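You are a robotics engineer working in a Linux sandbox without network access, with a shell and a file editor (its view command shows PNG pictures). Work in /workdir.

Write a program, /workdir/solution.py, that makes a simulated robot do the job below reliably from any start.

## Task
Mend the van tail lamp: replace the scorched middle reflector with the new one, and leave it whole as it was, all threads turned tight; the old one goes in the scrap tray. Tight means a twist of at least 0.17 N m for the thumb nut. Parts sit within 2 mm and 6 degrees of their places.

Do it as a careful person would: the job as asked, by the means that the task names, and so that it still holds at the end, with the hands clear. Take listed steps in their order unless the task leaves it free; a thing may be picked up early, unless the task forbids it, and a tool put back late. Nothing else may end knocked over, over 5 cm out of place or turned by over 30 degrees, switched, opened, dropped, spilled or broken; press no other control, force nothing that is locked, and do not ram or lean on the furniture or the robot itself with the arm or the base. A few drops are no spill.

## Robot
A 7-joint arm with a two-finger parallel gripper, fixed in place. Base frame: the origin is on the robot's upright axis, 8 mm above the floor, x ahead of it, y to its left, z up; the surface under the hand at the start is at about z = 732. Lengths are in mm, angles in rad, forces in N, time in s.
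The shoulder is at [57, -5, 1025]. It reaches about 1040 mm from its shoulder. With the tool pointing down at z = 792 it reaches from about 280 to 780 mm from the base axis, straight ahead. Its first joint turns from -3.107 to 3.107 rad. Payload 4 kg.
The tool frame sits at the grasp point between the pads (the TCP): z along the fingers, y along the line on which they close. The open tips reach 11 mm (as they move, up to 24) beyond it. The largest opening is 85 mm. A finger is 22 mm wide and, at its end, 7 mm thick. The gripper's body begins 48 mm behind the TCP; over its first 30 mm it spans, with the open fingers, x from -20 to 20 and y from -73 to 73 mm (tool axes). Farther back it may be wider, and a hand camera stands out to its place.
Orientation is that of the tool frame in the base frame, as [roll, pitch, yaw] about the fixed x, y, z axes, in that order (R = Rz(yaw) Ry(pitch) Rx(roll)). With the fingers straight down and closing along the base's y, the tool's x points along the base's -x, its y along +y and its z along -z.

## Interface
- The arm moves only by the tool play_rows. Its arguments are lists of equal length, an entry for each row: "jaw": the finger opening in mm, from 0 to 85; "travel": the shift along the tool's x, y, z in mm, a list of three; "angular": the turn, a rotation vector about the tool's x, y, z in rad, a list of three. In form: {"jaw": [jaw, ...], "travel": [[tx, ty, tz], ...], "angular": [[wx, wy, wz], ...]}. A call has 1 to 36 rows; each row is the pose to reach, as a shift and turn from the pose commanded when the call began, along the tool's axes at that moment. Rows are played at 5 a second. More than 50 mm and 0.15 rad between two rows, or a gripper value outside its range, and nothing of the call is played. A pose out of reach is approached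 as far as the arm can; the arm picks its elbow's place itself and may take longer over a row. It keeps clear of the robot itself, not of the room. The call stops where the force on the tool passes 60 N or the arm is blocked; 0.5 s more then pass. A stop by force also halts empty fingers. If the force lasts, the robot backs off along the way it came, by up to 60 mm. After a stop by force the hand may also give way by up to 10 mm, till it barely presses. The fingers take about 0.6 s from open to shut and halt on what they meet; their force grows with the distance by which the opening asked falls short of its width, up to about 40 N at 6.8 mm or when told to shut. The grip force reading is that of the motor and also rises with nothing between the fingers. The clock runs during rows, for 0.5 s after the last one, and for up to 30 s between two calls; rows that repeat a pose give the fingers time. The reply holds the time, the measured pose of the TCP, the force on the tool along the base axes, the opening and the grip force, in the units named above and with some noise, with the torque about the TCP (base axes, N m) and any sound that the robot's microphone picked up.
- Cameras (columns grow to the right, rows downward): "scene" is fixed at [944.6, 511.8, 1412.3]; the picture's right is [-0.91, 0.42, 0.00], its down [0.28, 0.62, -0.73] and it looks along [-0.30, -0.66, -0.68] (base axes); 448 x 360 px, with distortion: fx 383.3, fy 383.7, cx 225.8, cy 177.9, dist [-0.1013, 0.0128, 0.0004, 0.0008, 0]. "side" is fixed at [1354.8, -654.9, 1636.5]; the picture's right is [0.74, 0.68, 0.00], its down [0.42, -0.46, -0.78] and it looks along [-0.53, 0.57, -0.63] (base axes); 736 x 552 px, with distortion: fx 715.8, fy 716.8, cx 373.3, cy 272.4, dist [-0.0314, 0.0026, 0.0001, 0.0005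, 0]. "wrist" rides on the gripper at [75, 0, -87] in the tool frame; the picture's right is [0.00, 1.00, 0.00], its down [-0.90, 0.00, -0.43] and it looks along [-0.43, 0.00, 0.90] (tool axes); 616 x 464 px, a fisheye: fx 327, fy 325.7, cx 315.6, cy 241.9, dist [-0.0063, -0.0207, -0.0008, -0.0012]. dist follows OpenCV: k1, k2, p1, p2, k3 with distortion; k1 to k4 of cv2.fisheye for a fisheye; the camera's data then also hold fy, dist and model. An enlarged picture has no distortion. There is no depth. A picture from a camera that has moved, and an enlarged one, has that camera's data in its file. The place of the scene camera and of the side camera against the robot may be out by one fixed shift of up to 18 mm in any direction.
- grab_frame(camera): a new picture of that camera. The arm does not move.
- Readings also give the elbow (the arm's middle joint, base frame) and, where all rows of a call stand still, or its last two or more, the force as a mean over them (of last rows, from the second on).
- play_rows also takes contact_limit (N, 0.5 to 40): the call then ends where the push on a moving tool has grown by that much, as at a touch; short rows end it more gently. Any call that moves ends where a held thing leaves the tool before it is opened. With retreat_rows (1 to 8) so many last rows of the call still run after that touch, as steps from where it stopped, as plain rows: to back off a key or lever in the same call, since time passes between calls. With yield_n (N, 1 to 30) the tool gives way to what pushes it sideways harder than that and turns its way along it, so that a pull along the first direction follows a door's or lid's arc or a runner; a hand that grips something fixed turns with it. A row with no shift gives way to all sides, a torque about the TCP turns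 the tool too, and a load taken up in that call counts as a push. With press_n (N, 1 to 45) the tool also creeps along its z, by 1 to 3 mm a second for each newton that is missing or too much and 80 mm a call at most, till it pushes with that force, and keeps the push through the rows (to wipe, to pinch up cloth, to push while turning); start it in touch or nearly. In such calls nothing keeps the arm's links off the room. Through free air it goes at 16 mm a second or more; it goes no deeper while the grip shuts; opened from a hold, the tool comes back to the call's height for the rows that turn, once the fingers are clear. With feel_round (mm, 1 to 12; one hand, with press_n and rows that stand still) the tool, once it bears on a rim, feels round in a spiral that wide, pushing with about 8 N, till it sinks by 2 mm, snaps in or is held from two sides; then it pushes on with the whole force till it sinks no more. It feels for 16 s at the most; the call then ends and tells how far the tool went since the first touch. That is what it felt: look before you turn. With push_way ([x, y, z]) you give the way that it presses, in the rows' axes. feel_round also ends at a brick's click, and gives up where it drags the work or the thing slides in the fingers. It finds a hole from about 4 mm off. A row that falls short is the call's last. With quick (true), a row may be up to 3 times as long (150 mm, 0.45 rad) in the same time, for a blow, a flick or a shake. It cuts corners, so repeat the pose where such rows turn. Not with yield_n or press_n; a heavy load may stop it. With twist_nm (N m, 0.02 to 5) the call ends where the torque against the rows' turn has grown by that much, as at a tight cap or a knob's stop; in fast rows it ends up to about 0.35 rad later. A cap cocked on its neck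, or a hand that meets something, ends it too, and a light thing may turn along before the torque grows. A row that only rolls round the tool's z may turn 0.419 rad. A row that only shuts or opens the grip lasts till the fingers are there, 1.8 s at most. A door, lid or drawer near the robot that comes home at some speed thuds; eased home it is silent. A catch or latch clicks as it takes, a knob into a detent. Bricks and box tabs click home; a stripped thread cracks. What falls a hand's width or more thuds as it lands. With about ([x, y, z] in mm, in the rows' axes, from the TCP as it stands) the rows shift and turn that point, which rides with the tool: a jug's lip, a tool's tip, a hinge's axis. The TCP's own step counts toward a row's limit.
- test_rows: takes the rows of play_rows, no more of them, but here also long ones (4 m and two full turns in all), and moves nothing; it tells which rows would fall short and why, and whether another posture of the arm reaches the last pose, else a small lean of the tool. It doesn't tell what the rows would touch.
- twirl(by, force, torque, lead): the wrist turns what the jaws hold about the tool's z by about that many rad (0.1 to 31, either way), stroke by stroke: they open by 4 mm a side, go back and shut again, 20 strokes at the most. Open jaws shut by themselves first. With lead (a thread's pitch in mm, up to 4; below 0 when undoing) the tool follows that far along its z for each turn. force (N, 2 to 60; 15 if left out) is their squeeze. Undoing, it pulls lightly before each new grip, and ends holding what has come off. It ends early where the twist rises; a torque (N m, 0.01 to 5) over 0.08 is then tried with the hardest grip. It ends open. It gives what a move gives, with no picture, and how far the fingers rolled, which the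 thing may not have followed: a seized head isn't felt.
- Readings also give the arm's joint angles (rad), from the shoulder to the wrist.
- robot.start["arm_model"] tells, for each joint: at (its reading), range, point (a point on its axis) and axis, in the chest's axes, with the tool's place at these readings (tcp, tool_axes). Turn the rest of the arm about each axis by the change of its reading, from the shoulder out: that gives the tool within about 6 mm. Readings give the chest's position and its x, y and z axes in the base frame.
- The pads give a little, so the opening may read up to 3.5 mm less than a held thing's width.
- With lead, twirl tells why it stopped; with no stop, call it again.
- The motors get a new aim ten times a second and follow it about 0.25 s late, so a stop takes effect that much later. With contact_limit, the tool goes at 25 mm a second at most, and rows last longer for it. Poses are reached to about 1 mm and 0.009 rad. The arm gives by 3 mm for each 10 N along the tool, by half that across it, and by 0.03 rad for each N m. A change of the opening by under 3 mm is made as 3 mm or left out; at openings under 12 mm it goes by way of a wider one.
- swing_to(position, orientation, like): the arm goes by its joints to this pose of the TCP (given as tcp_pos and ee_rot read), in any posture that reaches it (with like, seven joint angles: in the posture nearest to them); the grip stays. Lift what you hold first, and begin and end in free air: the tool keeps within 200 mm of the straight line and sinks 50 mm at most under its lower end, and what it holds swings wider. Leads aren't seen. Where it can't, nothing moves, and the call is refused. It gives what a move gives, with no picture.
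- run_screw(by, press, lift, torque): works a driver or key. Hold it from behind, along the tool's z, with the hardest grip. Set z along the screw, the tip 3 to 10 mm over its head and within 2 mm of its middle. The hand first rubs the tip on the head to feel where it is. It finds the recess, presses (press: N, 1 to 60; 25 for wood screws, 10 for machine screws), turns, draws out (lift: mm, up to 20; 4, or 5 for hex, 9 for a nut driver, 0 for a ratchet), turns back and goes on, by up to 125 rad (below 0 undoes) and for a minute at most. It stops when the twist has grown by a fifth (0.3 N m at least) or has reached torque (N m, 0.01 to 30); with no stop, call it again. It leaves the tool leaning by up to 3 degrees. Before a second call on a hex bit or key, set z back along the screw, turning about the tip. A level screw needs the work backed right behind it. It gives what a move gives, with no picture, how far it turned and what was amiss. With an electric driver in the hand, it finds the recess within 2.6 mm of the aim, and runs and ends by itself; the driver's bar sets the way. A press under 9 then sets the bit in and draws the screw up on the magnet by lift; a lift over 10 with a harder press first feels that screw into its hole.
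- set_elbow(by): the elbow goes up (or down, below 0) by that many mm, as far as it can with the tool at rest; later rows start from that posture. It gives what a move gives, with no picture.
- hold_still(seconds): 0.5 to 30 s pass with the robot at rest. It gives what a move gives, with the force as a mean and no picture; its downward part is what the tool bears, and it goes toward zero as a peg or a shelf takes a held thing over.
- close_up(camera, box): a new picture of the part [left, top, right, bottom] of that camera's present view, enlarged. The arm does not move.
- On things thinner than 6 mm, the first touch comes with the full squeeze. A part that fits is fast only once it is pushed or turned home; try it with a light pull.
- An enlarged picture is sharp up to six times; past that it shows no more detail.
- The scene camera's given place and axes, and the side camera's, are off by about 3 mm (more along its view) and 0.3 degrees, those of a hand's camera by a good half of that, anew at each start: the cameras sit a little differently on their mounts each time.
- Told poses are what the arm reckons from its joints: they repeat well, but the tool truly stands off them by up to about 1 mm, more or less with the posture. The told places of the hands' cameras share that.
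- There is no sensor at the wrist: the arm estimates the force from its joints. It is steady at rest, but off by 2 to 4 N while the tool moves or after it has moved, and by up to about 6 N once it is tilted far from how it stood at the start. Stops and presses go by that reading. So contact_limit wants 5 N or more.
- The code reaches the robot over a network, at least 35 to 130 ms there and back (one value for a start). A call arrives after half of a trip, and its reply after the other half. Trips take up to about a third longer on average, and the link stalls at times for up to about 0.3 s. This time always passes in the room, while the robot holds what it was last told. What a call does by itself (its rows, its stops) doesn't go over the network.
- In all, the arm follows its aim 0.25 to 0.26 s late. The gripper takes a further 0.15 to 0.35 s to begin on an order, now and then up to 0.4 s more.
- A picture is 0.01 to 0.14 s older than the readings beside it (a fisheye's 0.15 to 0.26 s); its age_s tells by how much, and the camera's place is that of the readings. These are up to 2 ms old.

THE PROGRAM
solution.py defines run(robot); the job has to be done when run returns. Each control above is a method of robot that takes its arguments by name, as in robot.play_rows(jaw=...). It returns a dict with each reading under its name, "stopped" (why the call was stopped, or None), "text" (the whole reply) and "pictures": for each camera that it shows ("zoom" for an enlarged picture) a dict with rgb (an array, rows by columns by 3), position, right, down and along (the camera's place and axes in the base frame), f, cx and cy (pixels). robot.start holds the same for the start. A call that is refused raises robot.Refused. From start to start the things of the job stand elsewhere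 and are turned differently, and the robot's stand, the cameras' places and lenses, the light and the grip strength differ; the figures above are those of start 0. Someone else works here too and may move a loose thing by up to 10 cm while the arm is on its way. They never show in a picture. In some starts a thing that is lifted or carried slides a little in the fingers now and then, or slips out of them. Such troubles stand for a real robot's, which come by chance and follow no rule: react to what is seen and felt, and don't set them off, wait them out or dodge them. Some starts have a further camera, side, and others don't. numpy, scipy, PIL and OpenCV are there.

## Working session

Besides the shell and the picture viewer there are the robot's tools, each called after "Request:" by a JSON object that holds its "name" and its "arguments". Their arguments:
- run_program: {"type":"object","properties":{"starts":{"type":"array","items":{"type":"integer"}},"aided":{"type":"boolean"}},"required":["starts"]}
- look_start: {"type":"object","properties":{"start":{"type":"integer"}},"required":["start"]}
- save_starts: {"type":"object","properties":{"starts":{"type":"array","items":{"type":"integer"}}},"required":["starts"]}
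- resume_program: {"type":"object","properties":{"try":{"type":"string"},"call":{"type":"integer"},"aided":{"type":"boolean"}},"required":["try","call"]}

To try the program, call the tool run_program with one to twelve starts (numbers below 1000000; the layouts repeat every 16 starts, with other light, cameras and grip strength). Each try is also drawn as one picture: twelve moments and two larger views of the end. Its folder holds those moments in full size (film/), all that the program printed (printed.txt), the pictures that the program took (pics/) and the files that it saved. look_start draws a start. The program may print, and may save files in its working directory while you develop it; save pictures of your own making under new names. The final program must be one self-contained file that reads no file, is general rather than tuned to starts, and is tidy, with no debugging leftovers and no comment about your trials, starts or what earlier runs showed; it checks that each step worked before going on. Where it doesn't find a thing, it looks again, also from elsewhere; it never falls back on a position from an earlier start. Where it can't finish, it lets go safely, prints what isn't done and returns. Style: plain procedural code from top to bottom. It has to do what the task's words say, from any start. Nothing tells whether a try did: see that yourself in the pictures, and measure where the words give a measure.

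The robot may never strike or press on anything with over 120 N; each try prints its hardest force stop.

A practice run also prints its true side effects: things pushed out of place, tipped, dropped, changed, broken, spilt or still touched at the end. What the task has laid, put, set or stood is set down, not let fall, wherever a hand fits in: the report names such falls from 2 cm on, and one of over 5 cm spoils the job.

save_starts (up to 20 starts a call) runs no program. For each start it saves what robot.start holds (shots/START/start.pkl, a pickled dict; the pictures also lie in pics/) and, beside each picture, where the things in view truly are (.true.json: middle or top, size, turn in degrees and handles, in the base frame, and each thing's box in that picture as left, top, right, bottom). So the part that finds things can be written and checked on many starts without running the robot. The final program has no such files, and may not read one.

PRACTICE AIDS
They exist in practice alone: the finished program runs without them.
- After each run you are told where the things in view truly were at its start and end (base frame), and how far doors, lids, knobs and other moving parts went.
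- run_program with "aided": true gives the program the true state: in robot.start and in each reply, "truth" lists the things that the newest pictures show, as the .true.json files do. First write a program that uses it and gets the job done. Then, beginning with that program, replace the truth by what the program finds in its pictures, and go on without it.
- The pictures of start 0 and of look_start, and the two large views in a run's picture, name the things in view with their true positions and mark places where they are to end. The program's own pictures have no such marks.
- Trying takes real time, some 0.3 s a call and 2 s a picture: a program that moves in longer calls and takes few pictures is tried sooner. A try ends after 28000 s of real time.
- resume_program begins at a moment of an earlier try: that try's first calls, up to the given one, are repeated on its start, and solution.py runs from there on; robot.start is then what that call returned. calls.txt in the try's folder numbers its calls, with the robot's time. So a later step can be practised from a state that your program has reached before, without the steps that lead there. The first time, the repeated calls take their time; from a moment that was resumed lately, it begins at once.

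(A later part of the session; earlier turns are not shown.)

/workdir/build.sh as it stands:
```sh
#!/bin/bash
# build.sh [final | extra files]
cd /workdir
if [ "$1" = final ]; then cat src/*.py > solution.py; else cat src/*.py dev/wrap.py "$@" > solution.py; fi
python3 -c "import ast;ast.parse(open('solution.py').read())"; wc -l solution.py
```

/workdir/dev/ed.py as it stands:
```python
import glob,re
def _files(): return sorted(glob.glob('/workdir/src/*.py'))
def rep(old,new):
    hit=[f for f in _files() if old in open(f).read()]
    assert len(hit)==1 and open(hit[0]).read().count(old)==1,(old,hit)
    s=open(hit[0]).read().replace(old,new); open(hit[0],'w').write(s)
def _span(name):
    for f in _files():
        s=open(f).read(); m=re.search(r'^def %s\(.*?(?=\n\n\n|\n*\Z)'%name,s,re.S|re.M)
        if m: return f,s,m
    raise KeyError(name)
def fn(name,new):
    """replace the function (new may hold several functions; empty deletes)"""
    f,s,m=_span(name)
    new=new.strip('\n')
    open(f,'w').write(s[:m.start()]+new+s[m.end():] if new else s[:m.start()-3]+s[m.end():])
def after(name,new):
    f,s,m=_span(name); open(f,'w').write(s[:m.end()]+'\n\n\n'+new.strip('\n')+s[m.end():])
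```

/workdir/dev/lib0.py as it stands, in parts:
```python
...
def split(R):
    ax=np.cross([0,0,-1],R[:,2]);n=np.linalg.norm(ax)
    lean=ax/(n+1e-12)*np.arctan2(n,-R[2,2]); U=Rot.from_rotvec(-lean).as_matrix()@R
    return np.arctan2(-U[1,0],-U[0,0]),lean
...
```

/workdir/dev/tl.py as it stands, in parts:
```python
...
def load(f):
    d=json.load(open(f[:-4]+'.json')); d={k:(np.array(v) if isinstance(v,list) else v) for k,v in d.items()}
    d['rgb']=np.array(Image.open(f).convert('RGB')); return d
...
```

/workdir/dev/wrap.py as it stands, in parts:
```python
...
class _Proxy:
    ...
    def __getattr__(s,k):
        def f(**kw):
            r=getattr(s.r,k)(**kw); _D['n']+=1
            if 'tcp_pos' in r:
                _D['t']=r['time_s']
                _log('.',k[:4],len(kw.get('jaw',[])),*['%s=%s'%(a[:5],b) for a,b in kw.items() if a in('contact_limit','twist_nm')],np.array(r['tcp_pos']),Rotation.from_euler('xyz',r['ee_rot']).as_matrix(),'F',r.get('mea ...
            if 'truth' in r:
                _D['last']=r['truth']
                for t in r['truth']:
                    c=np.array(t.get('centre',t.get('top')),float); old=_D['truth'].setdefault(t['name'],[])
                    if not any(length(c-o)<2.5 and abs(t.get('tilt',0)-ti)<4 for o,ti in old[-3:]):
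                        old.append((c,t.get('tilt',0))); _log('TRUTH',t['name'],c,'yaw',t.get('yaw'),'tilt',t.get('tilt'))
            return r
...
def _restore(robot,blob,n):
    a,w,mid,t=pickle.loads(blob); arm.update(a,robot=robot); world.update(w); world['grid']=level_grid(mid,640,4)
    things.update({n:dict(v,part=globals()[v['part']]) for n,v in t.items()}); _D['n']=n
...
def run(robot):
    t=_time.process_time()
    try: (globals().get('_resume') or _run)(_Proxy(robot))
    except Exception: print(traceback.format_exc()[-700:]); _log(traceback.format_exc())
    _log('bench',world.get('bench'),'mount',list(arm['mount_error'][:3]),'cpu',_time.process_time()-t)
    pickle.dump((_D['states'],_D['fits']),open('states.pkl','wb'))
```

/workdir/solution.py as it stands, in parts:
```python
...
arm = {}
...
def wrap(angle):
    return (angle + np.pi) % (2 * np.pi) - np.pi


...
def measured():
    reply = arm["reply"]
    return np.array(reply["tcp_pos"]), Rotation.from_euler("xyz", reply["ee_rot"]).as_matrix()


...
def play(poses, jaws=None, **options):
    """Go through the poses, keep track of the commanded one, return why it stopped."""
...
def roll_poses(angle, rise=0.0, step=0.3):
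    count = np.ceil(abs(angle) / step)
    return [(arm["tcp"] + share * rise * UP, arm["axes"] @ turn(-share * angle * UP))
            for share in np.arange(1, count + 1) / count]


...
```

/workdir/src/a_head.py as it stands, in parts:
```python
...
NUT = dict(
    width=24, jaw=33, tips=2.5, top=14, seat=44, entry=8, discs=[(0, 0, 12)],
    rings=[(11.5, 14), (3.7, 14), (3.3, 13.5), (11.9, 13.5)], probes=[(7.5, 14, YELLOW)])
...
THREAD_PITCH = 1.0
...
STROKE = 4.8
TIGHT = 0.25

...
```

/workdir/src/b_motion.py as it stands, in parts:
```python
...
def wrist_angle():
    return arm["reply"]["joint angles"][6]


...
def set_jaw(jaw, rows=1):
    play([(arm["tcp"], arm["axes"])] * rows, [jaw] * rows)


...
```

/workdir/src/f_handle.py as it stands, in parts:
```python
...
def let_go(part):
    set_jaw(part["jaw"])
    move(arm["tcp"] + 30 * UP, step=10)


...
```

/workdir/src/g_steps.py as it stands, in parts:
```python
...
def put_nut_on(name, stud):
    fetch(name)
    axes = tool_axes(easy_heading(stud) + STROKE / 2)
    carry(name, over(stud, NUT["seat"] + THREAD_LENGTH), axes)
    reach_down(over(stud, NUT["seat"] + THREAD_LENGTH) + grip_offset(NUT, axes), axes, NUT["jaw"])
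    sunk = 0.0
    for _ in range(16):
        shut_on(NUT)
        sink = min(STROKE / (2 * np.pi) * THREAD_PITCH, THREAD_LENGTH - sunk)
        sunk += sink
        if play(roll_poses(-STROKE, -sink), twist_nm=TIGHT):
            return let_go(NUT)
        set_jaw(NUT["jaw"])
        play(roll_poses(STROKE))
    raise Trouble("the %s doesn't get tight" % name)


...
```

```bash
cd /workdir && cat runs/019_start*/printed.txt; grep -v " \. \|settle\|travel" runs/019_start0/log.txt | cut -c1-150 | sed 's/  */ /g' | grep -v ">locate\|>grasp\|>lift\|<locate" | head -150
```

```text
 1 0 TRUTH reflector (894.0 112.0 2.0) yaw 61.00 tilt 0
 1 0 TRUTH amber bulb hood (714.0 32.0 38.0) yaw 93.00 tilt 0
 1 0 TRUTH lamp lens (718.0 -28.0 40.0) yaw 93.00 tilt 0
 1 0 TRUTH lamp lens (714.0 32.0 40.0) yaw 93.00 tilt 0
 1 0 TRUTH lamp lens (711.0 92.0 40.0) yaw 93.00 tilt 0
 1 0 TRUTH lamp bezel (714.0 32.0 31.0) yaw 93.00 tilt 0
 1 0 TRUTH thumb nut (722.0 -90.0 43.0) yaw 93.00 tilt 0
 1 0 TRUTH thumb nut (707.0 154.0 43.0) yaw 93.00 tilt 0
 1 0 TRUTH scorched middle reflector (714.0 32.0 24.0) yaw 93.00 tilt 0
 1 0 TRUTH lamp scrap (681.0 -240.0 -4.0) yaw 93.00 tilt None
 1 0 TRUTH leaflet (412.0 -8.0 124.0) yaw 100.00 tilt 0
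 1 0 TRUTH bulb holder (639.0 278.0 0.0) yaw 93.00 tilt 0
 2 1 =spot_lamp [(720.1 45.1 55.0) -1.50] 
 4 12 TRUTH scrap tray (681.0 -240.0 7.0) yaw 93.00 tilt 0
 5 12 =spot_lamp [(714.6 34.2 55.0) -1.51] 
 5 12 >measure_lamp
 7 14 =match_in_depth [(708.2 155.3 39.5) 0.38] err thumb nut [1.2 1.3]
 12 24 =match_in_depth [(707.1 153.1 46.6) 0.47] err thumb nut [ 0.1 -0.9]
 14 31 =match_in_depth [(705.2 155.9 46.6) 0.38] err thumb nut [-1.8 1.9]
 16 36 =match_in_depth [(722.4 -88.3 45.1) 0.48] err thumb nut [0.4 1.7]
 18 40 =match_in_depth [(721.5 -89.6 44.6) 0.51] err thumb nut [-0.5 0.4]
 20 46 =match_in_depth [(720.9 -87.8 44.6) 0.55] err thumb nut [-1.1 2.2]
 21 48 >survey
 25 56 TRUTH spray can (293.0 538.0 100.0) yaw 93.00 tilt 0
 29 64 TRUTH parts box (354.0 -471.0 50.0) yaw 93.00 tilt 0
 36 73 =spot_tray None 
 36 73 =spot_tray None 
 36 73 =spot_tray None 
 36 73 =spot_tray [(675.9 -241.6 0.0) 1.63] 
 36 73 =likely_places [[0.55 (640.7 254.6 0.0)] [0.55 (637.7 303.6 0.0)]] 
 36 73 =likely_places [] 
 36 73 =likely_places [] 
 36 73 =likely_places [] 
 36 73 =likely_places [] 
 36 73 =likely_places [[0.21 (306.9 -74.8 0.0)]] 
 36 73 =likely_places [] 
 36 73 =likely_places [[0.36 (893.7 113.6 0.0)]] 
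 36 73 >persist take_nut_off second nut (721.2 -88.7 0.0)
 36 73 >parking_place second nut
 40 83 <parking_place [(641.7 -87.1 0.0) 3.27]
 40 83 =best_stopover None 
 58 135 TRUTH thumb nut (722.0 -90.0 54.0) yaw 115.00 tilt 0
 74 185 TRUTH thumb nut (722.0 -89.0 57.0) yaw 134.00 tilt 0
 74 185 >comes_up
 75 186 TRUTH thumb nut (722.0 -90.0 61.0) yaw 133.00 tilt 0
 75 186 TRUTH thumb nut (707.0 154.0 51.0) yaw 93.00 tilt 0
 75 186 <comes_up True
 76 188 TRUTH thumb nut (723.0 -89.0 82.0) yaw 133.00 tilt 0
 77 188 TRUTH thumb nut (723.0 -89.0 88.0) yaw 133.00 tilt 0
 77 188 =best_stopover None 
 78 192 TRUTH thumb nut (642.0 -88.0 88.0) yaw 11.00 tilt 0
 78 192 TRUTH thumb nut (707.0 154.0 51.0) yaw 93.00 tilt 0
 78 192 >lower NUT (641.7 -87.1 0.0) h-3.013/0.000
 79 196 TRUTH thumb nut (642.0 -88.0 17.0) yaw 11.00 tilt 0
 84 202 TRUTH thumb nut (642.0 -87.0 7.0) yaw 11.00 tilt 0
 86 204 >persist take_nut_off first nut (706.2 154.4 0.0)
 86 204 >parking_place first nut
 87 206 =best_stopover None 
 89 208 <parking_place [(625.7 152.9 0.0) 3.38]
 89 208 =best_stopover None 
 110 263 TRUTH thumb nut (707.0 154.0 54.0) yaw 112.00 tilt 0
 126 312 TRUTH thumb nut (707.0 154.0 57.0) yaw 133.00 tilt 0
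 126 312 >comes_up
 127 313 TRUTH thumb nut (707.0 153.0 62.0) yaw 133.00 tilt 0
 127 313 <comes_up True
 128 315 TRUTH thumb nut (642.0 -87.0 7.0) yaw 11.00 tilt 0
 128 315 TRUTH thumb nut (707.0 154.0 83.0) yaw 133.00 tilt 0
 129 316 TRUTH thumb nut (707.0 154.0 90.0) yaw 133.00 tilt 0
 129 316 =best_stopover None 
 130 320 TRUTH thumb nut (626.0 153.0 90.0) yaw -5.00 tilt 1
 130 320 >lower NUT (625.7 152.9 0.0) h-2.907/0.000
 131 324 TRUTH thumb nut (642.0 -87.0 7.0) yaw 11.00 tilt 0
 131 324 TRUTH thumb nut (626.0 153.0 20.0) yaw -5.00 tilt 1
 136 331 TRUTH thumb nut (626.0 152.0 7.0) yaw -5.00 tilt 1
 138 334 >persist take_off bezel
 138 334 >parking_place bezel
 139 335 =best_stopover None 
 141 338 <parking_place [(577.7 88.9 0.0) 1.89]
 141 338 =best_stopover None 
 150 351 TRUTH lamp bezel (715.0 32.0 76.0) yaw 93.00 tilt 0
 151 352 TRUTH lamp bezel (714.0 33.0 93.0) yaw 93.00 tilt 0
 151 352 =best_stopover None 
 152 354 TRUTH lamp bezel (578.0 89.0 93.0) yaw 108.00 tilt 0
 152 354 >lower BEZEL (577.7 88.9 0.0) h1.894/0.000
 153 357 TRUTH lamp bezel (578.0 90.0 31.0) yaw 108.00 tilt 0
 158 365 TRUTH lamp bezel (579.0 89.0 4.0) yaw 108.00 tilt 0
 160 367 >persist take_off lens
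 160 367 >parking_place lens
 161 369 =best_stopover [(581.9 24.6 108.0) 2.55] 
 164 372 <parking_place [(585.7 -119.1 0.0) 3.20]
 164 372 =best_stopover None 
 167 376 =match_rings [(713.2 33.1 32.0) 0.47] err amber bulb hood [-0.8 1.1]
 179 390 TRUTH lamp lens (715.0 31.0 72.0) yaw 94.00 tilt 0
 180 391 TRUTH lamp lens (718.0 -28.0 48.0) yaw 93.00 tilt 0
 180 391 TRUTH lamp lens (714.0 31.0 94.0) yaw 94.00 tilt 0
 180 391 TRUTH lamp lens (711.0 92.0 48.0) yaw 93.00 tilt 0
 180 391 =best_stopover None 
 181 394 TRUTH lamp lens (586.0 -119.0 94.0) yaw -176.00 tilt 0
 181 394 >lower LENS (585.7 -119.1 0.0) h-3.080/0.000
 182 397 TRUTH lamp lens (718.0 -28.0 48.0) yaw 93.00 tilt 0
 182 397 TRUTH lamp lens (587.0 -119.0 30.0) yaw -177.00 tilt 0
 182 397 TRUTH lamp lens (711.0 92.0 48.0) yaw 93.00 tilt 0
 185 402 TRUTH lamp lens (588.0 -120.0 16.0) yaw -177.00 tilt 0
 186 403 TRUTH lamp lens (718.0 -28.0 48.0) yaw 93.00 tilt 0
 187 404 >persist take_off hood
 187 404 >parking_place hood
 188 406 =best_stopover [(565.8 232.6 108.0) -3.87] 
 191 411 <parking_place [(545.7 264.9 0.0) 1.63]
 191 411 =best_stopover None 
 194 416 =match_rings [(713.9 32.6 33.0) 0.57] err amber bulb hood [-0.1 0.6]
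 202 426 TRUTH amber bulb hood (714.0 33.0 69.0) yaw 94.00 tilt 0
 203 427 TRUTH amber bulb hood (715.0 32.0 86.0) yaw 94.00 tilt 0
 203 427 =best_stopover None 
 204 429 TRUTH amber bulb hood (546.0 266.0 86.0) yaw 93.00 tilt 0
 204 429 >lower HOOD (545.7 264.9 0.0) h1.633/0.000
 205 432 TRUTH amber bulb hood (546.0 266.0 26.0) yaw 94.00 tilt 0
 210 438 TRUTH amber bulb hood (546.0 265.0 13.0) yaw 94.00 tilt 0
 212 441 >persist take_bulb_out bulb
 212 441 >find_holder
 213 442 =best_stopover None 
 216 447 =match_rings [(640.0 253.6 0.0) 0.68] err bulb holder [ 1.0 -24.4]
 216 447 <find_holder (640.0 253.6 0.0)
 217 448 =best_stopover None 
 220 452 TRUTH bulb (714.0 32.0 40.0) yaw 93.00 tilt 0
 220 452 =match_rings [(714.9 33.0 25.5) 0.54] err bulb [0.9 1.0]
 220 452 >loosen_bulb
 235 469 TRUTH bulb (715.0 32.0 47.0) yaw 93.00 tilt 3
 239 473 =match_rings [(714.5 32.8 25.5) 0.50] err bulb [0.5 0.8]
 251 486 TRUTH bulb (714.0 32.0 64.0) yaw 94.00 tilt 2
 252 487 TRUTH bulb (714.0 32.0 83.0) yaw 94.00 tilt 2
 252 487 =best_stopover None 
 253 489 TRUTH bulb (639.0 252.0 82.0) yaw 115.00 tilt 2
 253 489 >lower BULB (640.0 253.6 7.0) h-2.729/0.000
 254 492 TRUTH bulb (640.0 253.0 36.0) yaw 115.00 tilt 2
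 257 496 TRUTH bulb (639.0 253.0 22.0) yaw 115.00 tilt 2
 259 499 >is_at bulb (640.0 253.6 7.0) 4
 261 500 =match_rings [(638.0 254.1 7.0) 0.39] err bulb [-1.0 1.1]
 261 500 <is_at True
 261 500 >persist scrap old reflector
 261 500 >find_tray
 262 501 =best_stopover None 
 265 506 =spot_tray [(679.6 -239.0 0.0) 1.63] 
 265 506 <find_tray [(670.3 -235.4 4.0) 3.20]
 265 506 =best_stopover None 
 268 510 =match_rings [(713.6 33.1 22.0) 0.37] err scorched middle reflector [-0.4 1.1]
 277 521 TRUTH scorched middle reflector (714.0 32.0 58.0) yaw 93.00 tilt 0
 278 522 TRUTH scorched middle reflector (714.0 32.0 84.0) yaw 93.00 tilt 0
 278 522 =best_stopover None 
 279 525 TRUTH scorched middle reflector (671.0 -236.0 84.0) yaw -177.00 tilt 0
 279 525 >lower SCORCHED (670.3 -235.4 4.0) h-3.083/0.000
```

View /workdir/runs/019_start0/film.png

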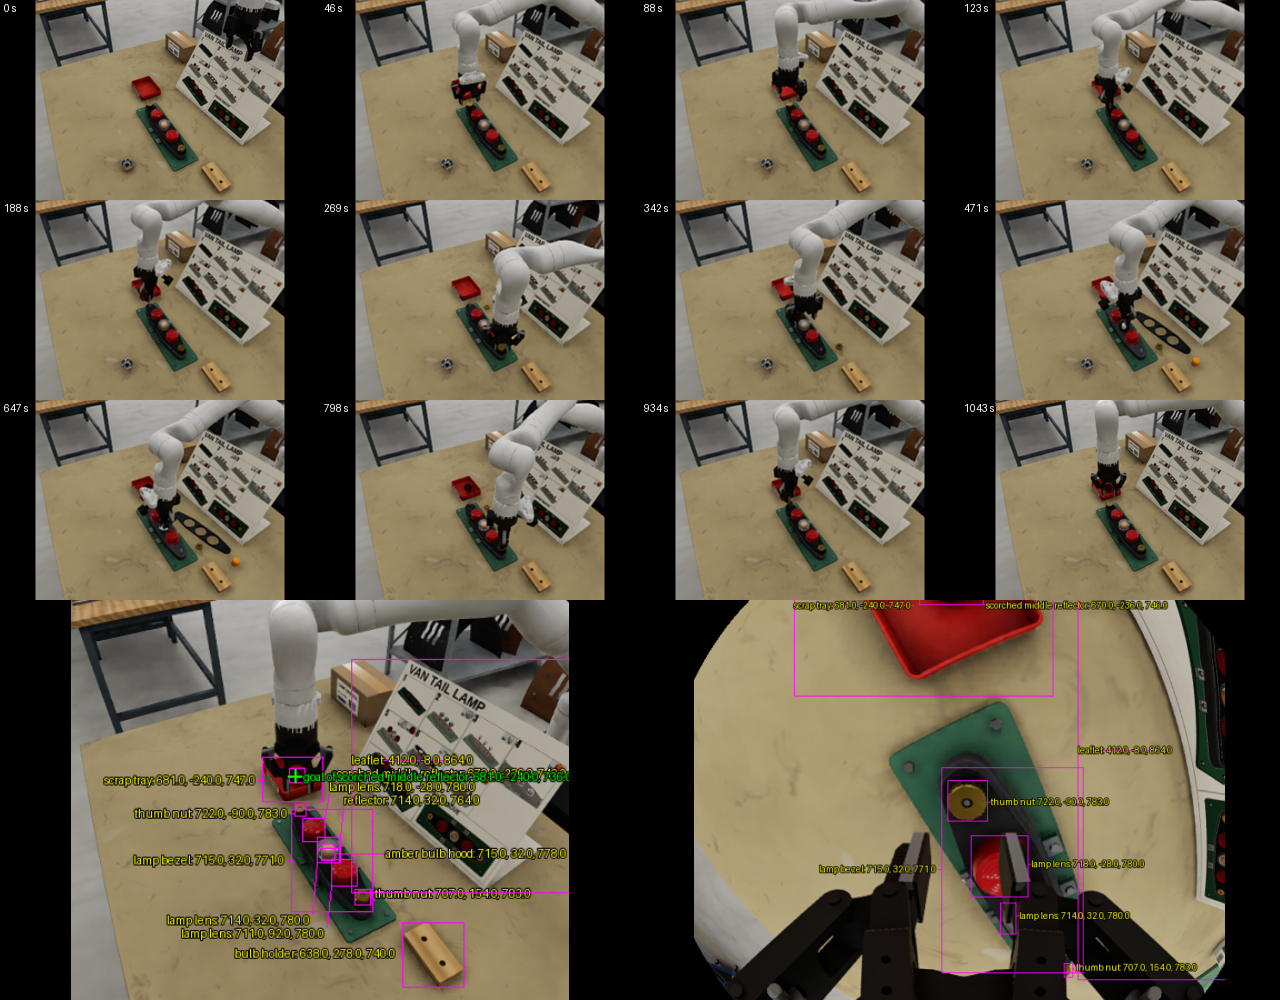

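```bash
cd /workdir && cat > seg.sh <<'EOF'
#!/bin/bash
# seg.sh run from to [width]
awk -v a=$2 -v b=$3 '$1>=a && $1<=b' /workdir/runs/$1/log.txt | grep -v "settle\|>travel\|best_stopover None\|>lift\|>grasp" | sed -e 's/  */ /g' -e 's/\. play/./' -e 's/\(\.[0-9]\)0\([] ]\)/\1\2/g' -e 's/STOP .*row \([0-9]*\): /STOP\1 /' | cut -c1-${4:-150}
EOF
chmod +x seg.sh; ./seg.sh 019_start0 221 250 | grep -v TRUTH; grep -n "press_bulb\|>persist" runs/019_start0/log.txt | tail -9 | sed 's/  */ /g'; ./seg.sh 019_start0 562 577 | grep -v TRUTH
```

```text
 221 453 . 1 (710.4 33.0 94.5) h-3.089/0.003 F [0.0 -0.9 -1.1] Mz -0.02 w 22.5 g 0.1 j7 -0.25 
 222 454 . 1 (710.4 33.0 94.4) h-3.089/0.003 F [0.0 -0.9 -1.1] Mz -0.04 w 22.5 g 0.1 j7 -0.25 
 223 455 . 1 (711.6 32.9 94.5) h-3.089/0.003 F [-0.9 -1.1 -1.4] Mz -0.03 w 22.5 g 0.1 j7 -0.24 
 224 456 . 1 (711.4 32.8 94.5) h-3.089/0.003 F [-0.8 -1.2 -1.4] Mz -0.04 w 22.5 g 0.0 j7 -0.24 
 225 457 . 1 (710.4 33.2 94.7) h-3.089/0.003 F [-0.4 -1.2 -0.7] Mz -0.06 w 22.5 g 0.1 j7 -0.25 
 226 459 . 6 conta=8 (710.4 32.9 68.6) h-3.089/0.003 F [-0.6 0.7 -0.1] Mz 0.05 w 22.5 g 0.1 j7 -0.25 
 227 460 . 1 (710.4 32.8 69.3) h-3.089/0.003 F [-0.6 0.7 0.0] Mz 0.07 w 22.5 g 0.1 j7 -0.25 
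 228 460 . 1 (711.5 32.2 68.3) h-3.089/0.003 F [-0.9 0.8 -0.4] Mz 0.01 w 22.5 g 0.0 j7 -0.25 
 229 461 . 1 (710.5 33.2 67.9) h-3.089/0.003 F [-0.4 0.3 -0.2] Mz -0.02 w 22.5 g 0.1 j7 -0.25 
 230 462 . 1 (711.3 32.5 69.6) h-3.089/0.003 F [-0.8 -0.1 -0.5] Mz -0.01 w 22.5 g 0.1 j7 -0.25 
 231 464 . 9 conta=6.0 (711.2 32.3 65.4) h-3.089/0.003 F [-0.6 -1.4 0.9] Mz -0.04 w 22.5 g 0.2 j7 -0.25 STOP8 the force on the tool changed by as much
 232 466 . 1 (711.4 32.6 65.7) h-3.089/0.002 F [-0.48 -0.9 0.58] Mz -0.01 w 16.8 g 39.7 j7 -0.25 
 233 467 . 3 (711.4 32.6 65.8) h-3.088/0.005 F [-1.1 0.1 -8.0] Mz -0.03 w 16.8 g 39.1 j7 -0.25 
 234 468 . 1 (710.9 32.5 65.7) h-3.090/0.016 F [0.6 0.1 -12.1] Mz -0.03 w 16.8 g 39.8 j7 -0.26 
 235 469 . 1 (711.7 32.5 72.4) h-3.090/0.040 F [0.8 0.3 -0.7] Mz -0.05 w 16.8 g 40.1 j7 -0.27 HEARD pop 
 236 470 . 1 (711.0 32.7 70.8) h-3.090/0.040 F [1.1 0.23 -1.02] Mz 0.01 w 26.5 g 0.0 j7 -0.27 
 237 471 . 3 (709.6 33.9 95.0) h-3.090/0.004 F [0.1 -0.6 -1.4] Mz 0.03 w 26.5 g 0.1 j7 -0.24 
 237 471 >locate bulb
 238 473 . 3 (714.9 32.3 108.0) h-3.091/0.004 F [-0.32 0.04 -0.76] Mz 0.03 w 54.5 g 0.0 j7 -0.23 
 239 473 =match_rings [(714.5 32.8 25.5) 0.5] err bulb [0.5 0.8]
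 239 473 <locate (714.5 32.8 25.5)h3.19
 240 474 . 1 (714.7 32.4 93.6) h-3.091/0.004 F [-0.3 0.0 0.7] Mz 0.05 w 26.5 g 0.0 j7 -0.23 
 241 475 . 1 (714.7 32.4 93.7) h-3.091/0.004 F [-0.2 0.0 0.7] Mz 0.03 w 26.5 g 0.1 j7 -0.23 
 242 476 . 1 (713.9 33.9 93.9) h-3.090/0.004 F [0.2 -0.1 0.4] Mz 0.07 w 26.5 g 0.1 j7 -0.24 
 243 477 . 1 (714.7 32.3 93.5) h-3.091/0.004 F [0.9 -0.2 -0.3] Mz 0.08 w 26.5 g 0.0 j7 -0.23 
 244 478 . 1 (714.7 32.4 93.3) h-3.091/0.004 F [1.0 -0.2 -0.4] Mz 0.08 w 26.5 g 0.1 j7 -0.23 
 245 479 . 6 conta=8 (714.3 33.0 67.4) h-3.091/0.004 F [-0.5 -0.1 -0.5] Mz 0.09 w 26.5 g 0.1 j7 -0.24 
 246 480 . 1 (715.7 32.6 68.2) h-3.091/0.004 F [-0.6 0.6 -0.7] Mz 0.04 w 26.5 g 0.0 j7 -0.24 
 247 481 . 1 (713.7 32.7 66.9) h-3.090/0.004 F [-1.2 0.3 -0.2] Mz 0.0 w 26.5 g 0.1 j7 -0.24 
 248 482 . 1 (714.5 33.6 67.9) h-3.091/0.004 F [-0.7 0.1 0.0] Mz -0.01 w 26.5 g 0.2 j7 -0.24 
 249 483 . 1 (715.2 32.0 67.6) h-3.091/0.004 F [-0.7 0.0 0.0] Mz -0.01 w 26.5 g 0.1 j7 -0.24 
 250 484 . 1 (715.1 32.3 67.7) h-3.091/0.004 F [-0.78 0.19 0.15] Mz 0.02 w 17.2 g 40.1 j7 -0.24 
478: 285 535 >persist put_on new reflector
577: 340 615 >persist put_bulb_in bulb
624: 365 650 >press_bulb_home (714.1 33.1 0.0)
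641: 380 668 <press_bulb_home True
642: 380 668 >persist put_on hood
690: 408 702 >persist put_on lens
742: 435 737 >persist put_on bezel
783: 458 767 >persist put_nut_on first nut (706.2 154.4 0.0)
869: 519 902 >persist put_nut_on second nut (721.2 -88.7 0.0)
 562 1000 . 16 twist=0.25 (721.5 -89.0 71.7) h0.615/0.005 F [2.6 -2.9 -1.0] Mz 0.01 w 23.2 g 39.2 j7 -2.06 
 563 1002 . 1 (720.7 -88.4 72.0) h0.615/0.005 F [0.94 -1.89 -0.94] Mz 0.02 w 33.2 g 0.0 j7 -2.06 
 564 1006 . 16 (721.6 -88.7 71.9) h-0.866/0.006 F [0.4 0.2 -0.1] Mz 0.02 w 33.2 g 0.2 j7 2.02 
 565 1008 . 1 (721.4 -88.8 71.8) h-0.868/0.001 F [0.31 -0.07 0.01] Mz 0.03 w 23.5 g 39.5 j7 2.02 
 566 1013 . 16 twist=0.25 (721.4 -88.9 70.6) h0.608/0.004 F [3.1 -1.9 -0.3] Mz -0.01 w 23.5 g 40.1 j7 -2.07 
 567 1014 . 1 (720.6 -88.6 71.0) h0.615/0.004 F [1.0 -0.64 -1.61] Mz 0.01 w 33.2 g 0.2 j7 -2.06 
 568 1019 . 16 (720.8 -89.2 71.4) h-0.863/0.004 F [-0.1 0.1 -1.4] Mz 0.04 w 33.2 g 0.0 j7 2.02 
 569 1021 . 1 (721.1 -88.7 71.2) h-0.873/0.003 F [-0.56 -0.71 -1.41] Mz 0.02 w 23.5 g 39.8 j7 2.01 
 570 1026 . 16 twist=0.25 (721.3 -89.3 70.6) h0.613/0.002 F [-0.5 -0.8 -0.6] Mz -0.13 w 23.5 g 39.4 j7 -2.06 
 571 1027 . 1 (721.2 -88.3 70.4) h0.613/0.004 F [-1.08 0.1 -0.7] Mz -0.1 w 32.5 g 0.1 j7 -2.06 
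 572 1032 . 16 (720.6 -88.9 69.7) h-0.865/0.003 F [-1.7 -0.9 -0.8] Mz 0.0 w 32.5 g 0.0 j7 2.08 
 573 1033 . 1 (721.0 -88.9 70.0) h-0.865/0.003 F [-1.19 -0.52 -1.16] Mz 0.0 w 24.0 g 40.0 j7 2.08 
 574 1039 . 16 twist=0.25 (721.1 -89.1 69.3) h1.166/0.007 F [-2.4 -0.8 0.1] Mz -0.23 w 24.0 g 39.8 j7 -1.65 STOP15 the torque grew by the amount asked
 575 1040 . 1 (721.1 -89.1 69.4) h1.168/0.007 F [-1.63 -0.99 -0.99] Mz -0.04 w 32.8 g 0.1 j7 -1.65 
 576 1042 . 3 (721.0 -89.0 99.6) h1.168/0.007 F [0.0 0.6 -0.6] Mz -0.05 w 32.8 g 0.0 j7 -1.66 
 577 1043 . 1 (721.2 -88.9 127.9) h1.168/0.007 F [-0.4 -1.3 -1.2] Mz 0.11 w 32.8 g 0.0 j7 -1.67 
 577 1043 bench 731.99 mount [0.4 0.68 2.03] cpu 14.10
```

```bash
cd /workdir && python3 - <<'EOF'
s=open('dev/wrap.py').read()
s=s.replace("""np.array(r['tcp_pos']),Rotation""","""np.array(r['tcp_pos']),'e',(np.array(r['tcp_pos'])-arm['tcp']-arm['axes']@kw['travel'][-1]) if 'travel' in kw else '',Rotation""")
open('dev/wrap.py','w').write(s)
EOF
cat > mkres.py <<'EOF'
# mkres.py run state_call body_file : builds solution.py that restores the program's state and runs body
import sys,pickle,base64,zlib,subprocess
st,_=pickle.load(open(f'/workdir/runs/{sys.argv[1]}/states.pkl','rb'))
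n=int(sys.argv[2]); k=max(c for c in st if c<=n)
body=''.join('    '+l for l in open(sys.argv[3]))
extra="" if k==n else "    arm['reply']=robot.start; arm['tcp'],arm['axes']=measured(); arm['jaw']=0 if robot.start['grasp_force']>10 else robot.start['grip_width']\n"
open('/tmp/res.py','w').write(f"\nimport base64,zlib\ndef _resume(robot):\n    _restore(robot,zlib.decompress(base64.b64decode({base64.b64encode(zlib.compress(st[k]))!r})),{n})\n"+extra+body)
subprocess.run(['/workdir/build.sh','/tmp/res.py']); print(sorted(st))
EOF
cat > /tmp/b.py <<'EOF'
for k in range(40):
    play(roll_poses(-0.04,0,0.04)+roll_poses(-0.04,0,0.04)*2)
    r=arm['reply']; print(k,r['moment'][2],r['joint angles'][6],[t['yaw'] for t in r['truth'] if t['name']=='thumb nut'],r.get('heard'),r['grip_width'],end=' | ')
    if r.get('heard'): break
print(arm['reply']['text'][:700])
EOF
python3 mkres.py 019_start0 574 /tmp/b.py; tail -5 runs/019_start0/calls.txt | cut -c1-150
```

```text
1315 solution.py
[36, 86, 138, 160, 187, 212, 261, 285, 340, 380, 408, 435, 458, 519]
573 1033.0 s play_rows
574 1039.0 s play_rows
575 1040.3 s play_rows
576 1041.7 s play_rows
577 1042.6 s play_rows
```

Request:
{"name": "resume_program", "arguments": {"try": "019_start0", "call": 574, "aided": true}}

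```text
start 0: the program ran to its end; ended at 1089 s after 40 calls; force stops 0; side effects: van nut0 is still touched; picture: runs/020_start0/film.png
truly, at the start (base frame, mm): reflector middle [894.0, 112.0, 742.0], turned 61.0 degrees; amber bulb hood middle [714.0, 32.0, 778.0], turned 93.0 degrees; lamp lens middle [718.0, -28.0, 780.0], turned 93.0 degrees; lamp lens middle [714.0, 32.0, 780.0], turned 93.0 degrees; lamp lens middle [711.0, 92.0, 780.0], turned 93.0 degrees; lamp bezel middle [714.0, 32.0, 771.0], turned 93.0 degrees; thumb nut middle [722.0, -90.0, 783.0], turned 93.0 degrees; thumb nut middle [707.0, 154.0, 783.0], turned 93.0 degrees; scorched middle reflector middle [714.0, 32.0, 764.0], turned 93.0 degrees; lamp scrap top [681.0, -240.0, 736.0], turned 93.0 degrees; leaflet middle [412.0, -8.0, 864.0], turned 100.0 degrees; bulb holder middle [639.0, 278.0, 740.0], turned 93.0 degrees
truly, at the end (base frame, mm): reflector middle [714.0, 32.0, 764.0], turned -32.0 degrees; amber bulb hood middle [715.0, 32.0, 778.0], turned 93.0 degrees; lamp lens middle [718.0, -28.0, 780.0], turned 93.0 degrees; lamp lens middle [714.0, 32.0, 780.0], turned 93.0 degrees; lamp lens middle [711.0, 92.0, 780.0], turned 93.0 degrees; lamp bezel middle [715.0, 32.0, 771.0], turned 93.0 degrees; thumb nut middle [722.0, -90.0, 783.0], turned 112.0 degrees; thumb nut middle [707.0, 154.0, 783.0], turned 123.0 degrees; scorched middle reflector middle [670.0, -236.0, 746.0], turned -177.0 degrees; lamp scrap top [681.0, -240.0, 736.0], turned 93.0 degrees; scrap tray middle [681.0, -240.0, 747.0], turned 93.0 degrees; leaflet middle [412.0, -8.0, 864.0], turned 100.0 degrees; bulb holder middle [638.0, 278.0, 740.0], turned 93.0 degrees
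0 0.14 -1.677 [127.0, 123.0] None 24.0 | 1 0.18 -1.712 [126.0, 123.0] None 24.0 | 2 0.1 -1.752 [126.0, 123.0] None 23.5 | 3 0.08 -1.792 [126.0, 123.0] None 23.5 | 4 0.0 -1.827 [126.0, 123.0] None 23.5 | 5 0.21 -1.866 [126.0, 123.0] None 23.2 | 6 0.28 -1.899 [126.0, 123.0] None 23.2 | 7 0.22 -1.932 [124.0, 123.0] None 23.2 | 8 0.2 -1.974 [122.0, 123.0] None 23.2 | 9 0.29 -2.009 [121.0, 123.0] None 23.2 | 10 0.28 -2.049 [119.0, 123.0] None 23.2 | 11 0.14 -2.082 [117.0, 123.0] None 23.2 | 12 0.14 -2.119 [116.0, 123.0] None 23.2 | 13 0.24 -2.154 [115.0, 123.0] None 23.5 | 14 0.31 -2.192 [114.0, 123.0] None 23.5 | 15 0.3 -2.231 [114.0, 123.0] None 23.5 | 16 0.26 -2.269 [114.0, 123.0] None 23.5 | 17 0.45 -2.304 [113.0, 123.0] None 24.0 | 18 0.34 -2.34 [113.0, 123.0] None 24.0 | 19 0.21 -2.381 [113.0, 123.0] None 24.0 | 20 0.23 -2.417 [113.0, 123.0] None 23.5 | 21 -0.01 -2.457 [113.0, 123.0] None 23.5 | 22 0.13 -2.492 [113.0, 123.0] None 23.5 | 23 0.03 -2.531 [113.0, 123.0] None 23.5 | 24 0.21 -2.567 [113.0, 123.0] None 23.2 | 25 0.3 -2.604 [113.0, 123.0] None 23.2 | 26 0.31 -2.635 [113.0, 123.0] None 23.2 | 27 0.48 -2.672 [113.0, 123.0] None 23.5 | 28 0.39 -2.716 [112.0, 123.0] None 23.5 | 29 0.32 -2.752 [112.0, 123.0] None 23.5 | 30 0.28 -2.791 [112.0, 123.0] None 23.5 | 31 0.26 -2.827 [112.0, 123.0] None 24.0 | 32 0.25 -2.868 [112.0, 123.0] None 24.0 | 33 0.18 -2.902 [112.0, 123.0] None 24.0 | 34 0.12 -2.943 [112.0, 123.0] None 23.5 | 35 0.08 -2.981 [112.0, 123.0] None 23.5 | 36 0.16 -3.021 [112.0, 123.0] None 23.5 | 37 0.05 -3.06 [112.0, 123.0] None 23.2 | 38 0.14 -3.058 [112.0, 123.0] None 23.2 | 39 0.06 -3.054 [112.0, 123.0] None 23.2 | time_s: 1089.3
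tcp_pos: [721.5, -89.1, 800.4]
ee_rot: [3.136, 0.002, 2.719]
force: [-2.0, -1.6, -0.8]
mean force: [-2.03, -1.36, -0.91]
moment: [0.33, -0.16, 0.06]
grip_width: 23.2
grasp_force: 40.0
joint angles: [0.161, 1.192, 0.92, 0.871, -0.859, 1.374, -3.054]
elbow: [449.2, 55.2, 1176.0]
joints allow a turn about the tool's z of: [0.0, -6.283]
chest position: [-0.0, 0.0, 1024.7]
chest axes: [[1.0, 0.0, -0.0001], [0.0, 1.0, 0.0], [0.0001, 0.0, 1.0]]
```

```bash
cd /workdir && cat > /tmp/b.py <<'EOF'
def show(tag):
    r=arm['reply']; print(tag,r['moment'][2],r['joint angles'][6],[t['yaw'] for t in r['truth'] if t['name']=='thumb nut'][:1],r.get('heard') or '',r['stopped'] or '',end=' | ')
set_jaw(33); play(roll_poses(2.0))
for k in range(6):
    play(roll_poses(-0.04,0,0.04)); show('free')
for tq in (0.25,0.35,0.5,0.8,2.0):
    arm['reply']=robot.twirl(by=1.5,force=60,torque=tq,lead=1); show('\ntw%s'%tq); print(arm['reply']['text'].split('\n')[-1][:150])
EOF
python3 mkres.py 019_start0 574 /tmp/b.py
```

```text
1317 solution.py
[36, 86, 138, 160, 187, 212, 261, 285, 340, 380, 408, 435, 458, 519]
```

Request:
{"name": "resume_program", "arguments": {"try": "019_start0", "call": 574, "aided": true}}

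```text
start 0: the program ran to its end; ended at 1133 s after 13 calls; force stops 0; side effects: none; picture: runs/021_start0/film.png
truly, at the start (base frame, mm): reflector middle [894.0, 112.0, 742.0], turned 61.0 degrees; amber bulb hood middle [714.0, 32.0, 778.0], turned 93.0 degrees; lamp lens middle [718.0, -28.0, 780.0], turned 93.0 degrees; lamp lens middle [714.0, 32.0, 780.0], turned 93.0 degrees; lamp lens middle [711.0, 92.0, 780.0], turned 93.0 degrees; lamp bezel middle [714.0, 32.0, 771.0], turned 93.0 degrees; thumb nut middle [722.0, -90.0, 783.0], turned 93.0 degrees; thumb nut middle [707.0, 154.0, 783.0], turned 93.0 degrees; scorched middle reflector middle [714.0, 32.0, 764.0], turned 93.0 degrees; lamp scrap top [681.0, -240.0, 736.0], turned 93.0 degrees; leaflet middle [412.0, -8.0, 864.0], turned 100.0 degrees; bulb holder middle [639.0, 278.0, 740.0], turned 93.0 degrees
truly, at the end (base frame, mm): reflector middle [714.0, 32.0, 764.0], turned -32.0 degrees; amber bulb hood middle [715.0, 32.0, 778.0], turned 93.0 degrees; lamp lens middle [718.0, -28.0, 780.0], turned 93.0 degrees; lamp lens middle [714.0, 32.0, 780.0], turned 93.0 degrees; lamp lens middle [711.0, 92.0, 780.0], turned 93.0 degrees; lamp bezel middle [715.0, 32.0, 771.0], turned 93.0 degrees; thumb nut middle [722.0, -90.0, 783.0], turned 110.0 degrees; thumb nut middle [707.0, 154.0, 783.0], turned 123.0 degrees; scorched middle reflector middle [670.0, -236.0, 746.0], turned -177.0 degrees; lamp scrap top [681.0, -240.0, 736.0], turned 93.0 degrees; scrap tray middle [681.0, -240.0, 747.0], turned 93.0 degrees; leaflet middle [412.0, -8.0, 864.0], turned 100.0 degrees; bulb holder middle [638.0, 278.0, 740.0], turned 93.0 degrees
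free 0.02 -0.136 [128.0]   | free 0.0 -0.175 [128.0]   | free 0.01 -0.211 [128.0]   | free 0.0 -0.248 [128.0]   | free -0.04 -0.286 [128.0]   | free -0.08 -0.325 [128.0]   | 
tw0.25 -0.04 -0.48 [115.0]  the twist at the wrist rose to the torque asked for | stopped: the twist at the wrist rose to the torque asked for

tw0.35 0.0 -1.71 [113.0]   | strokes: 2

tw0.5 0.05 -2.107 [113.0]   | strokes: 3

tw0.8 -0.05 -2.48 [110.0]   | strokes: 2

tw2.0 -0.06 -1.913 [110.0]   | strokes: 2
```

```bash
cd /workdir && python3 - <<'EOF'
exec(open('/workdir/dev/ed.py').read())
fn('twist','''
def tighten():
    """Give the nut its last twist; tell whether it bore well over the torque asked for."""
    for torque in TIGHT:
        arm["reply"] = arm["robot"].twirl(by=1.2, force=60, torque=torque, lead=THREAD_PITCH)
        arm["tcp"], arm["axes"] = measured()
        if "torque" in (arm["reply"]["stopped"] or ""):
            return True
    return False
''')
rep('TIGHT = 0.25','TIGHT = (0.3, 0.25, 0.21)')
rep('''        if play(roll_poses(-STROKE, -sink), twist_nm=TIGHT):
            return let_go(NUT)
        set_jaw(NUT["jaw"])
        play(roll_poses(STROKE))
''','''        seated = play(roll_poses(-STROKE, -sink), twist_nm=0.2)
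        set_jaw(NUT["jaw"])
        if seated:
            play(roll_poses(1.3 - wrist_angle()))
            if tighten():
                return let_go(NUT)
        play(roll_poses(STROKE))
''')
EOF
./build.sh
```

```text
1314 solution.py
```

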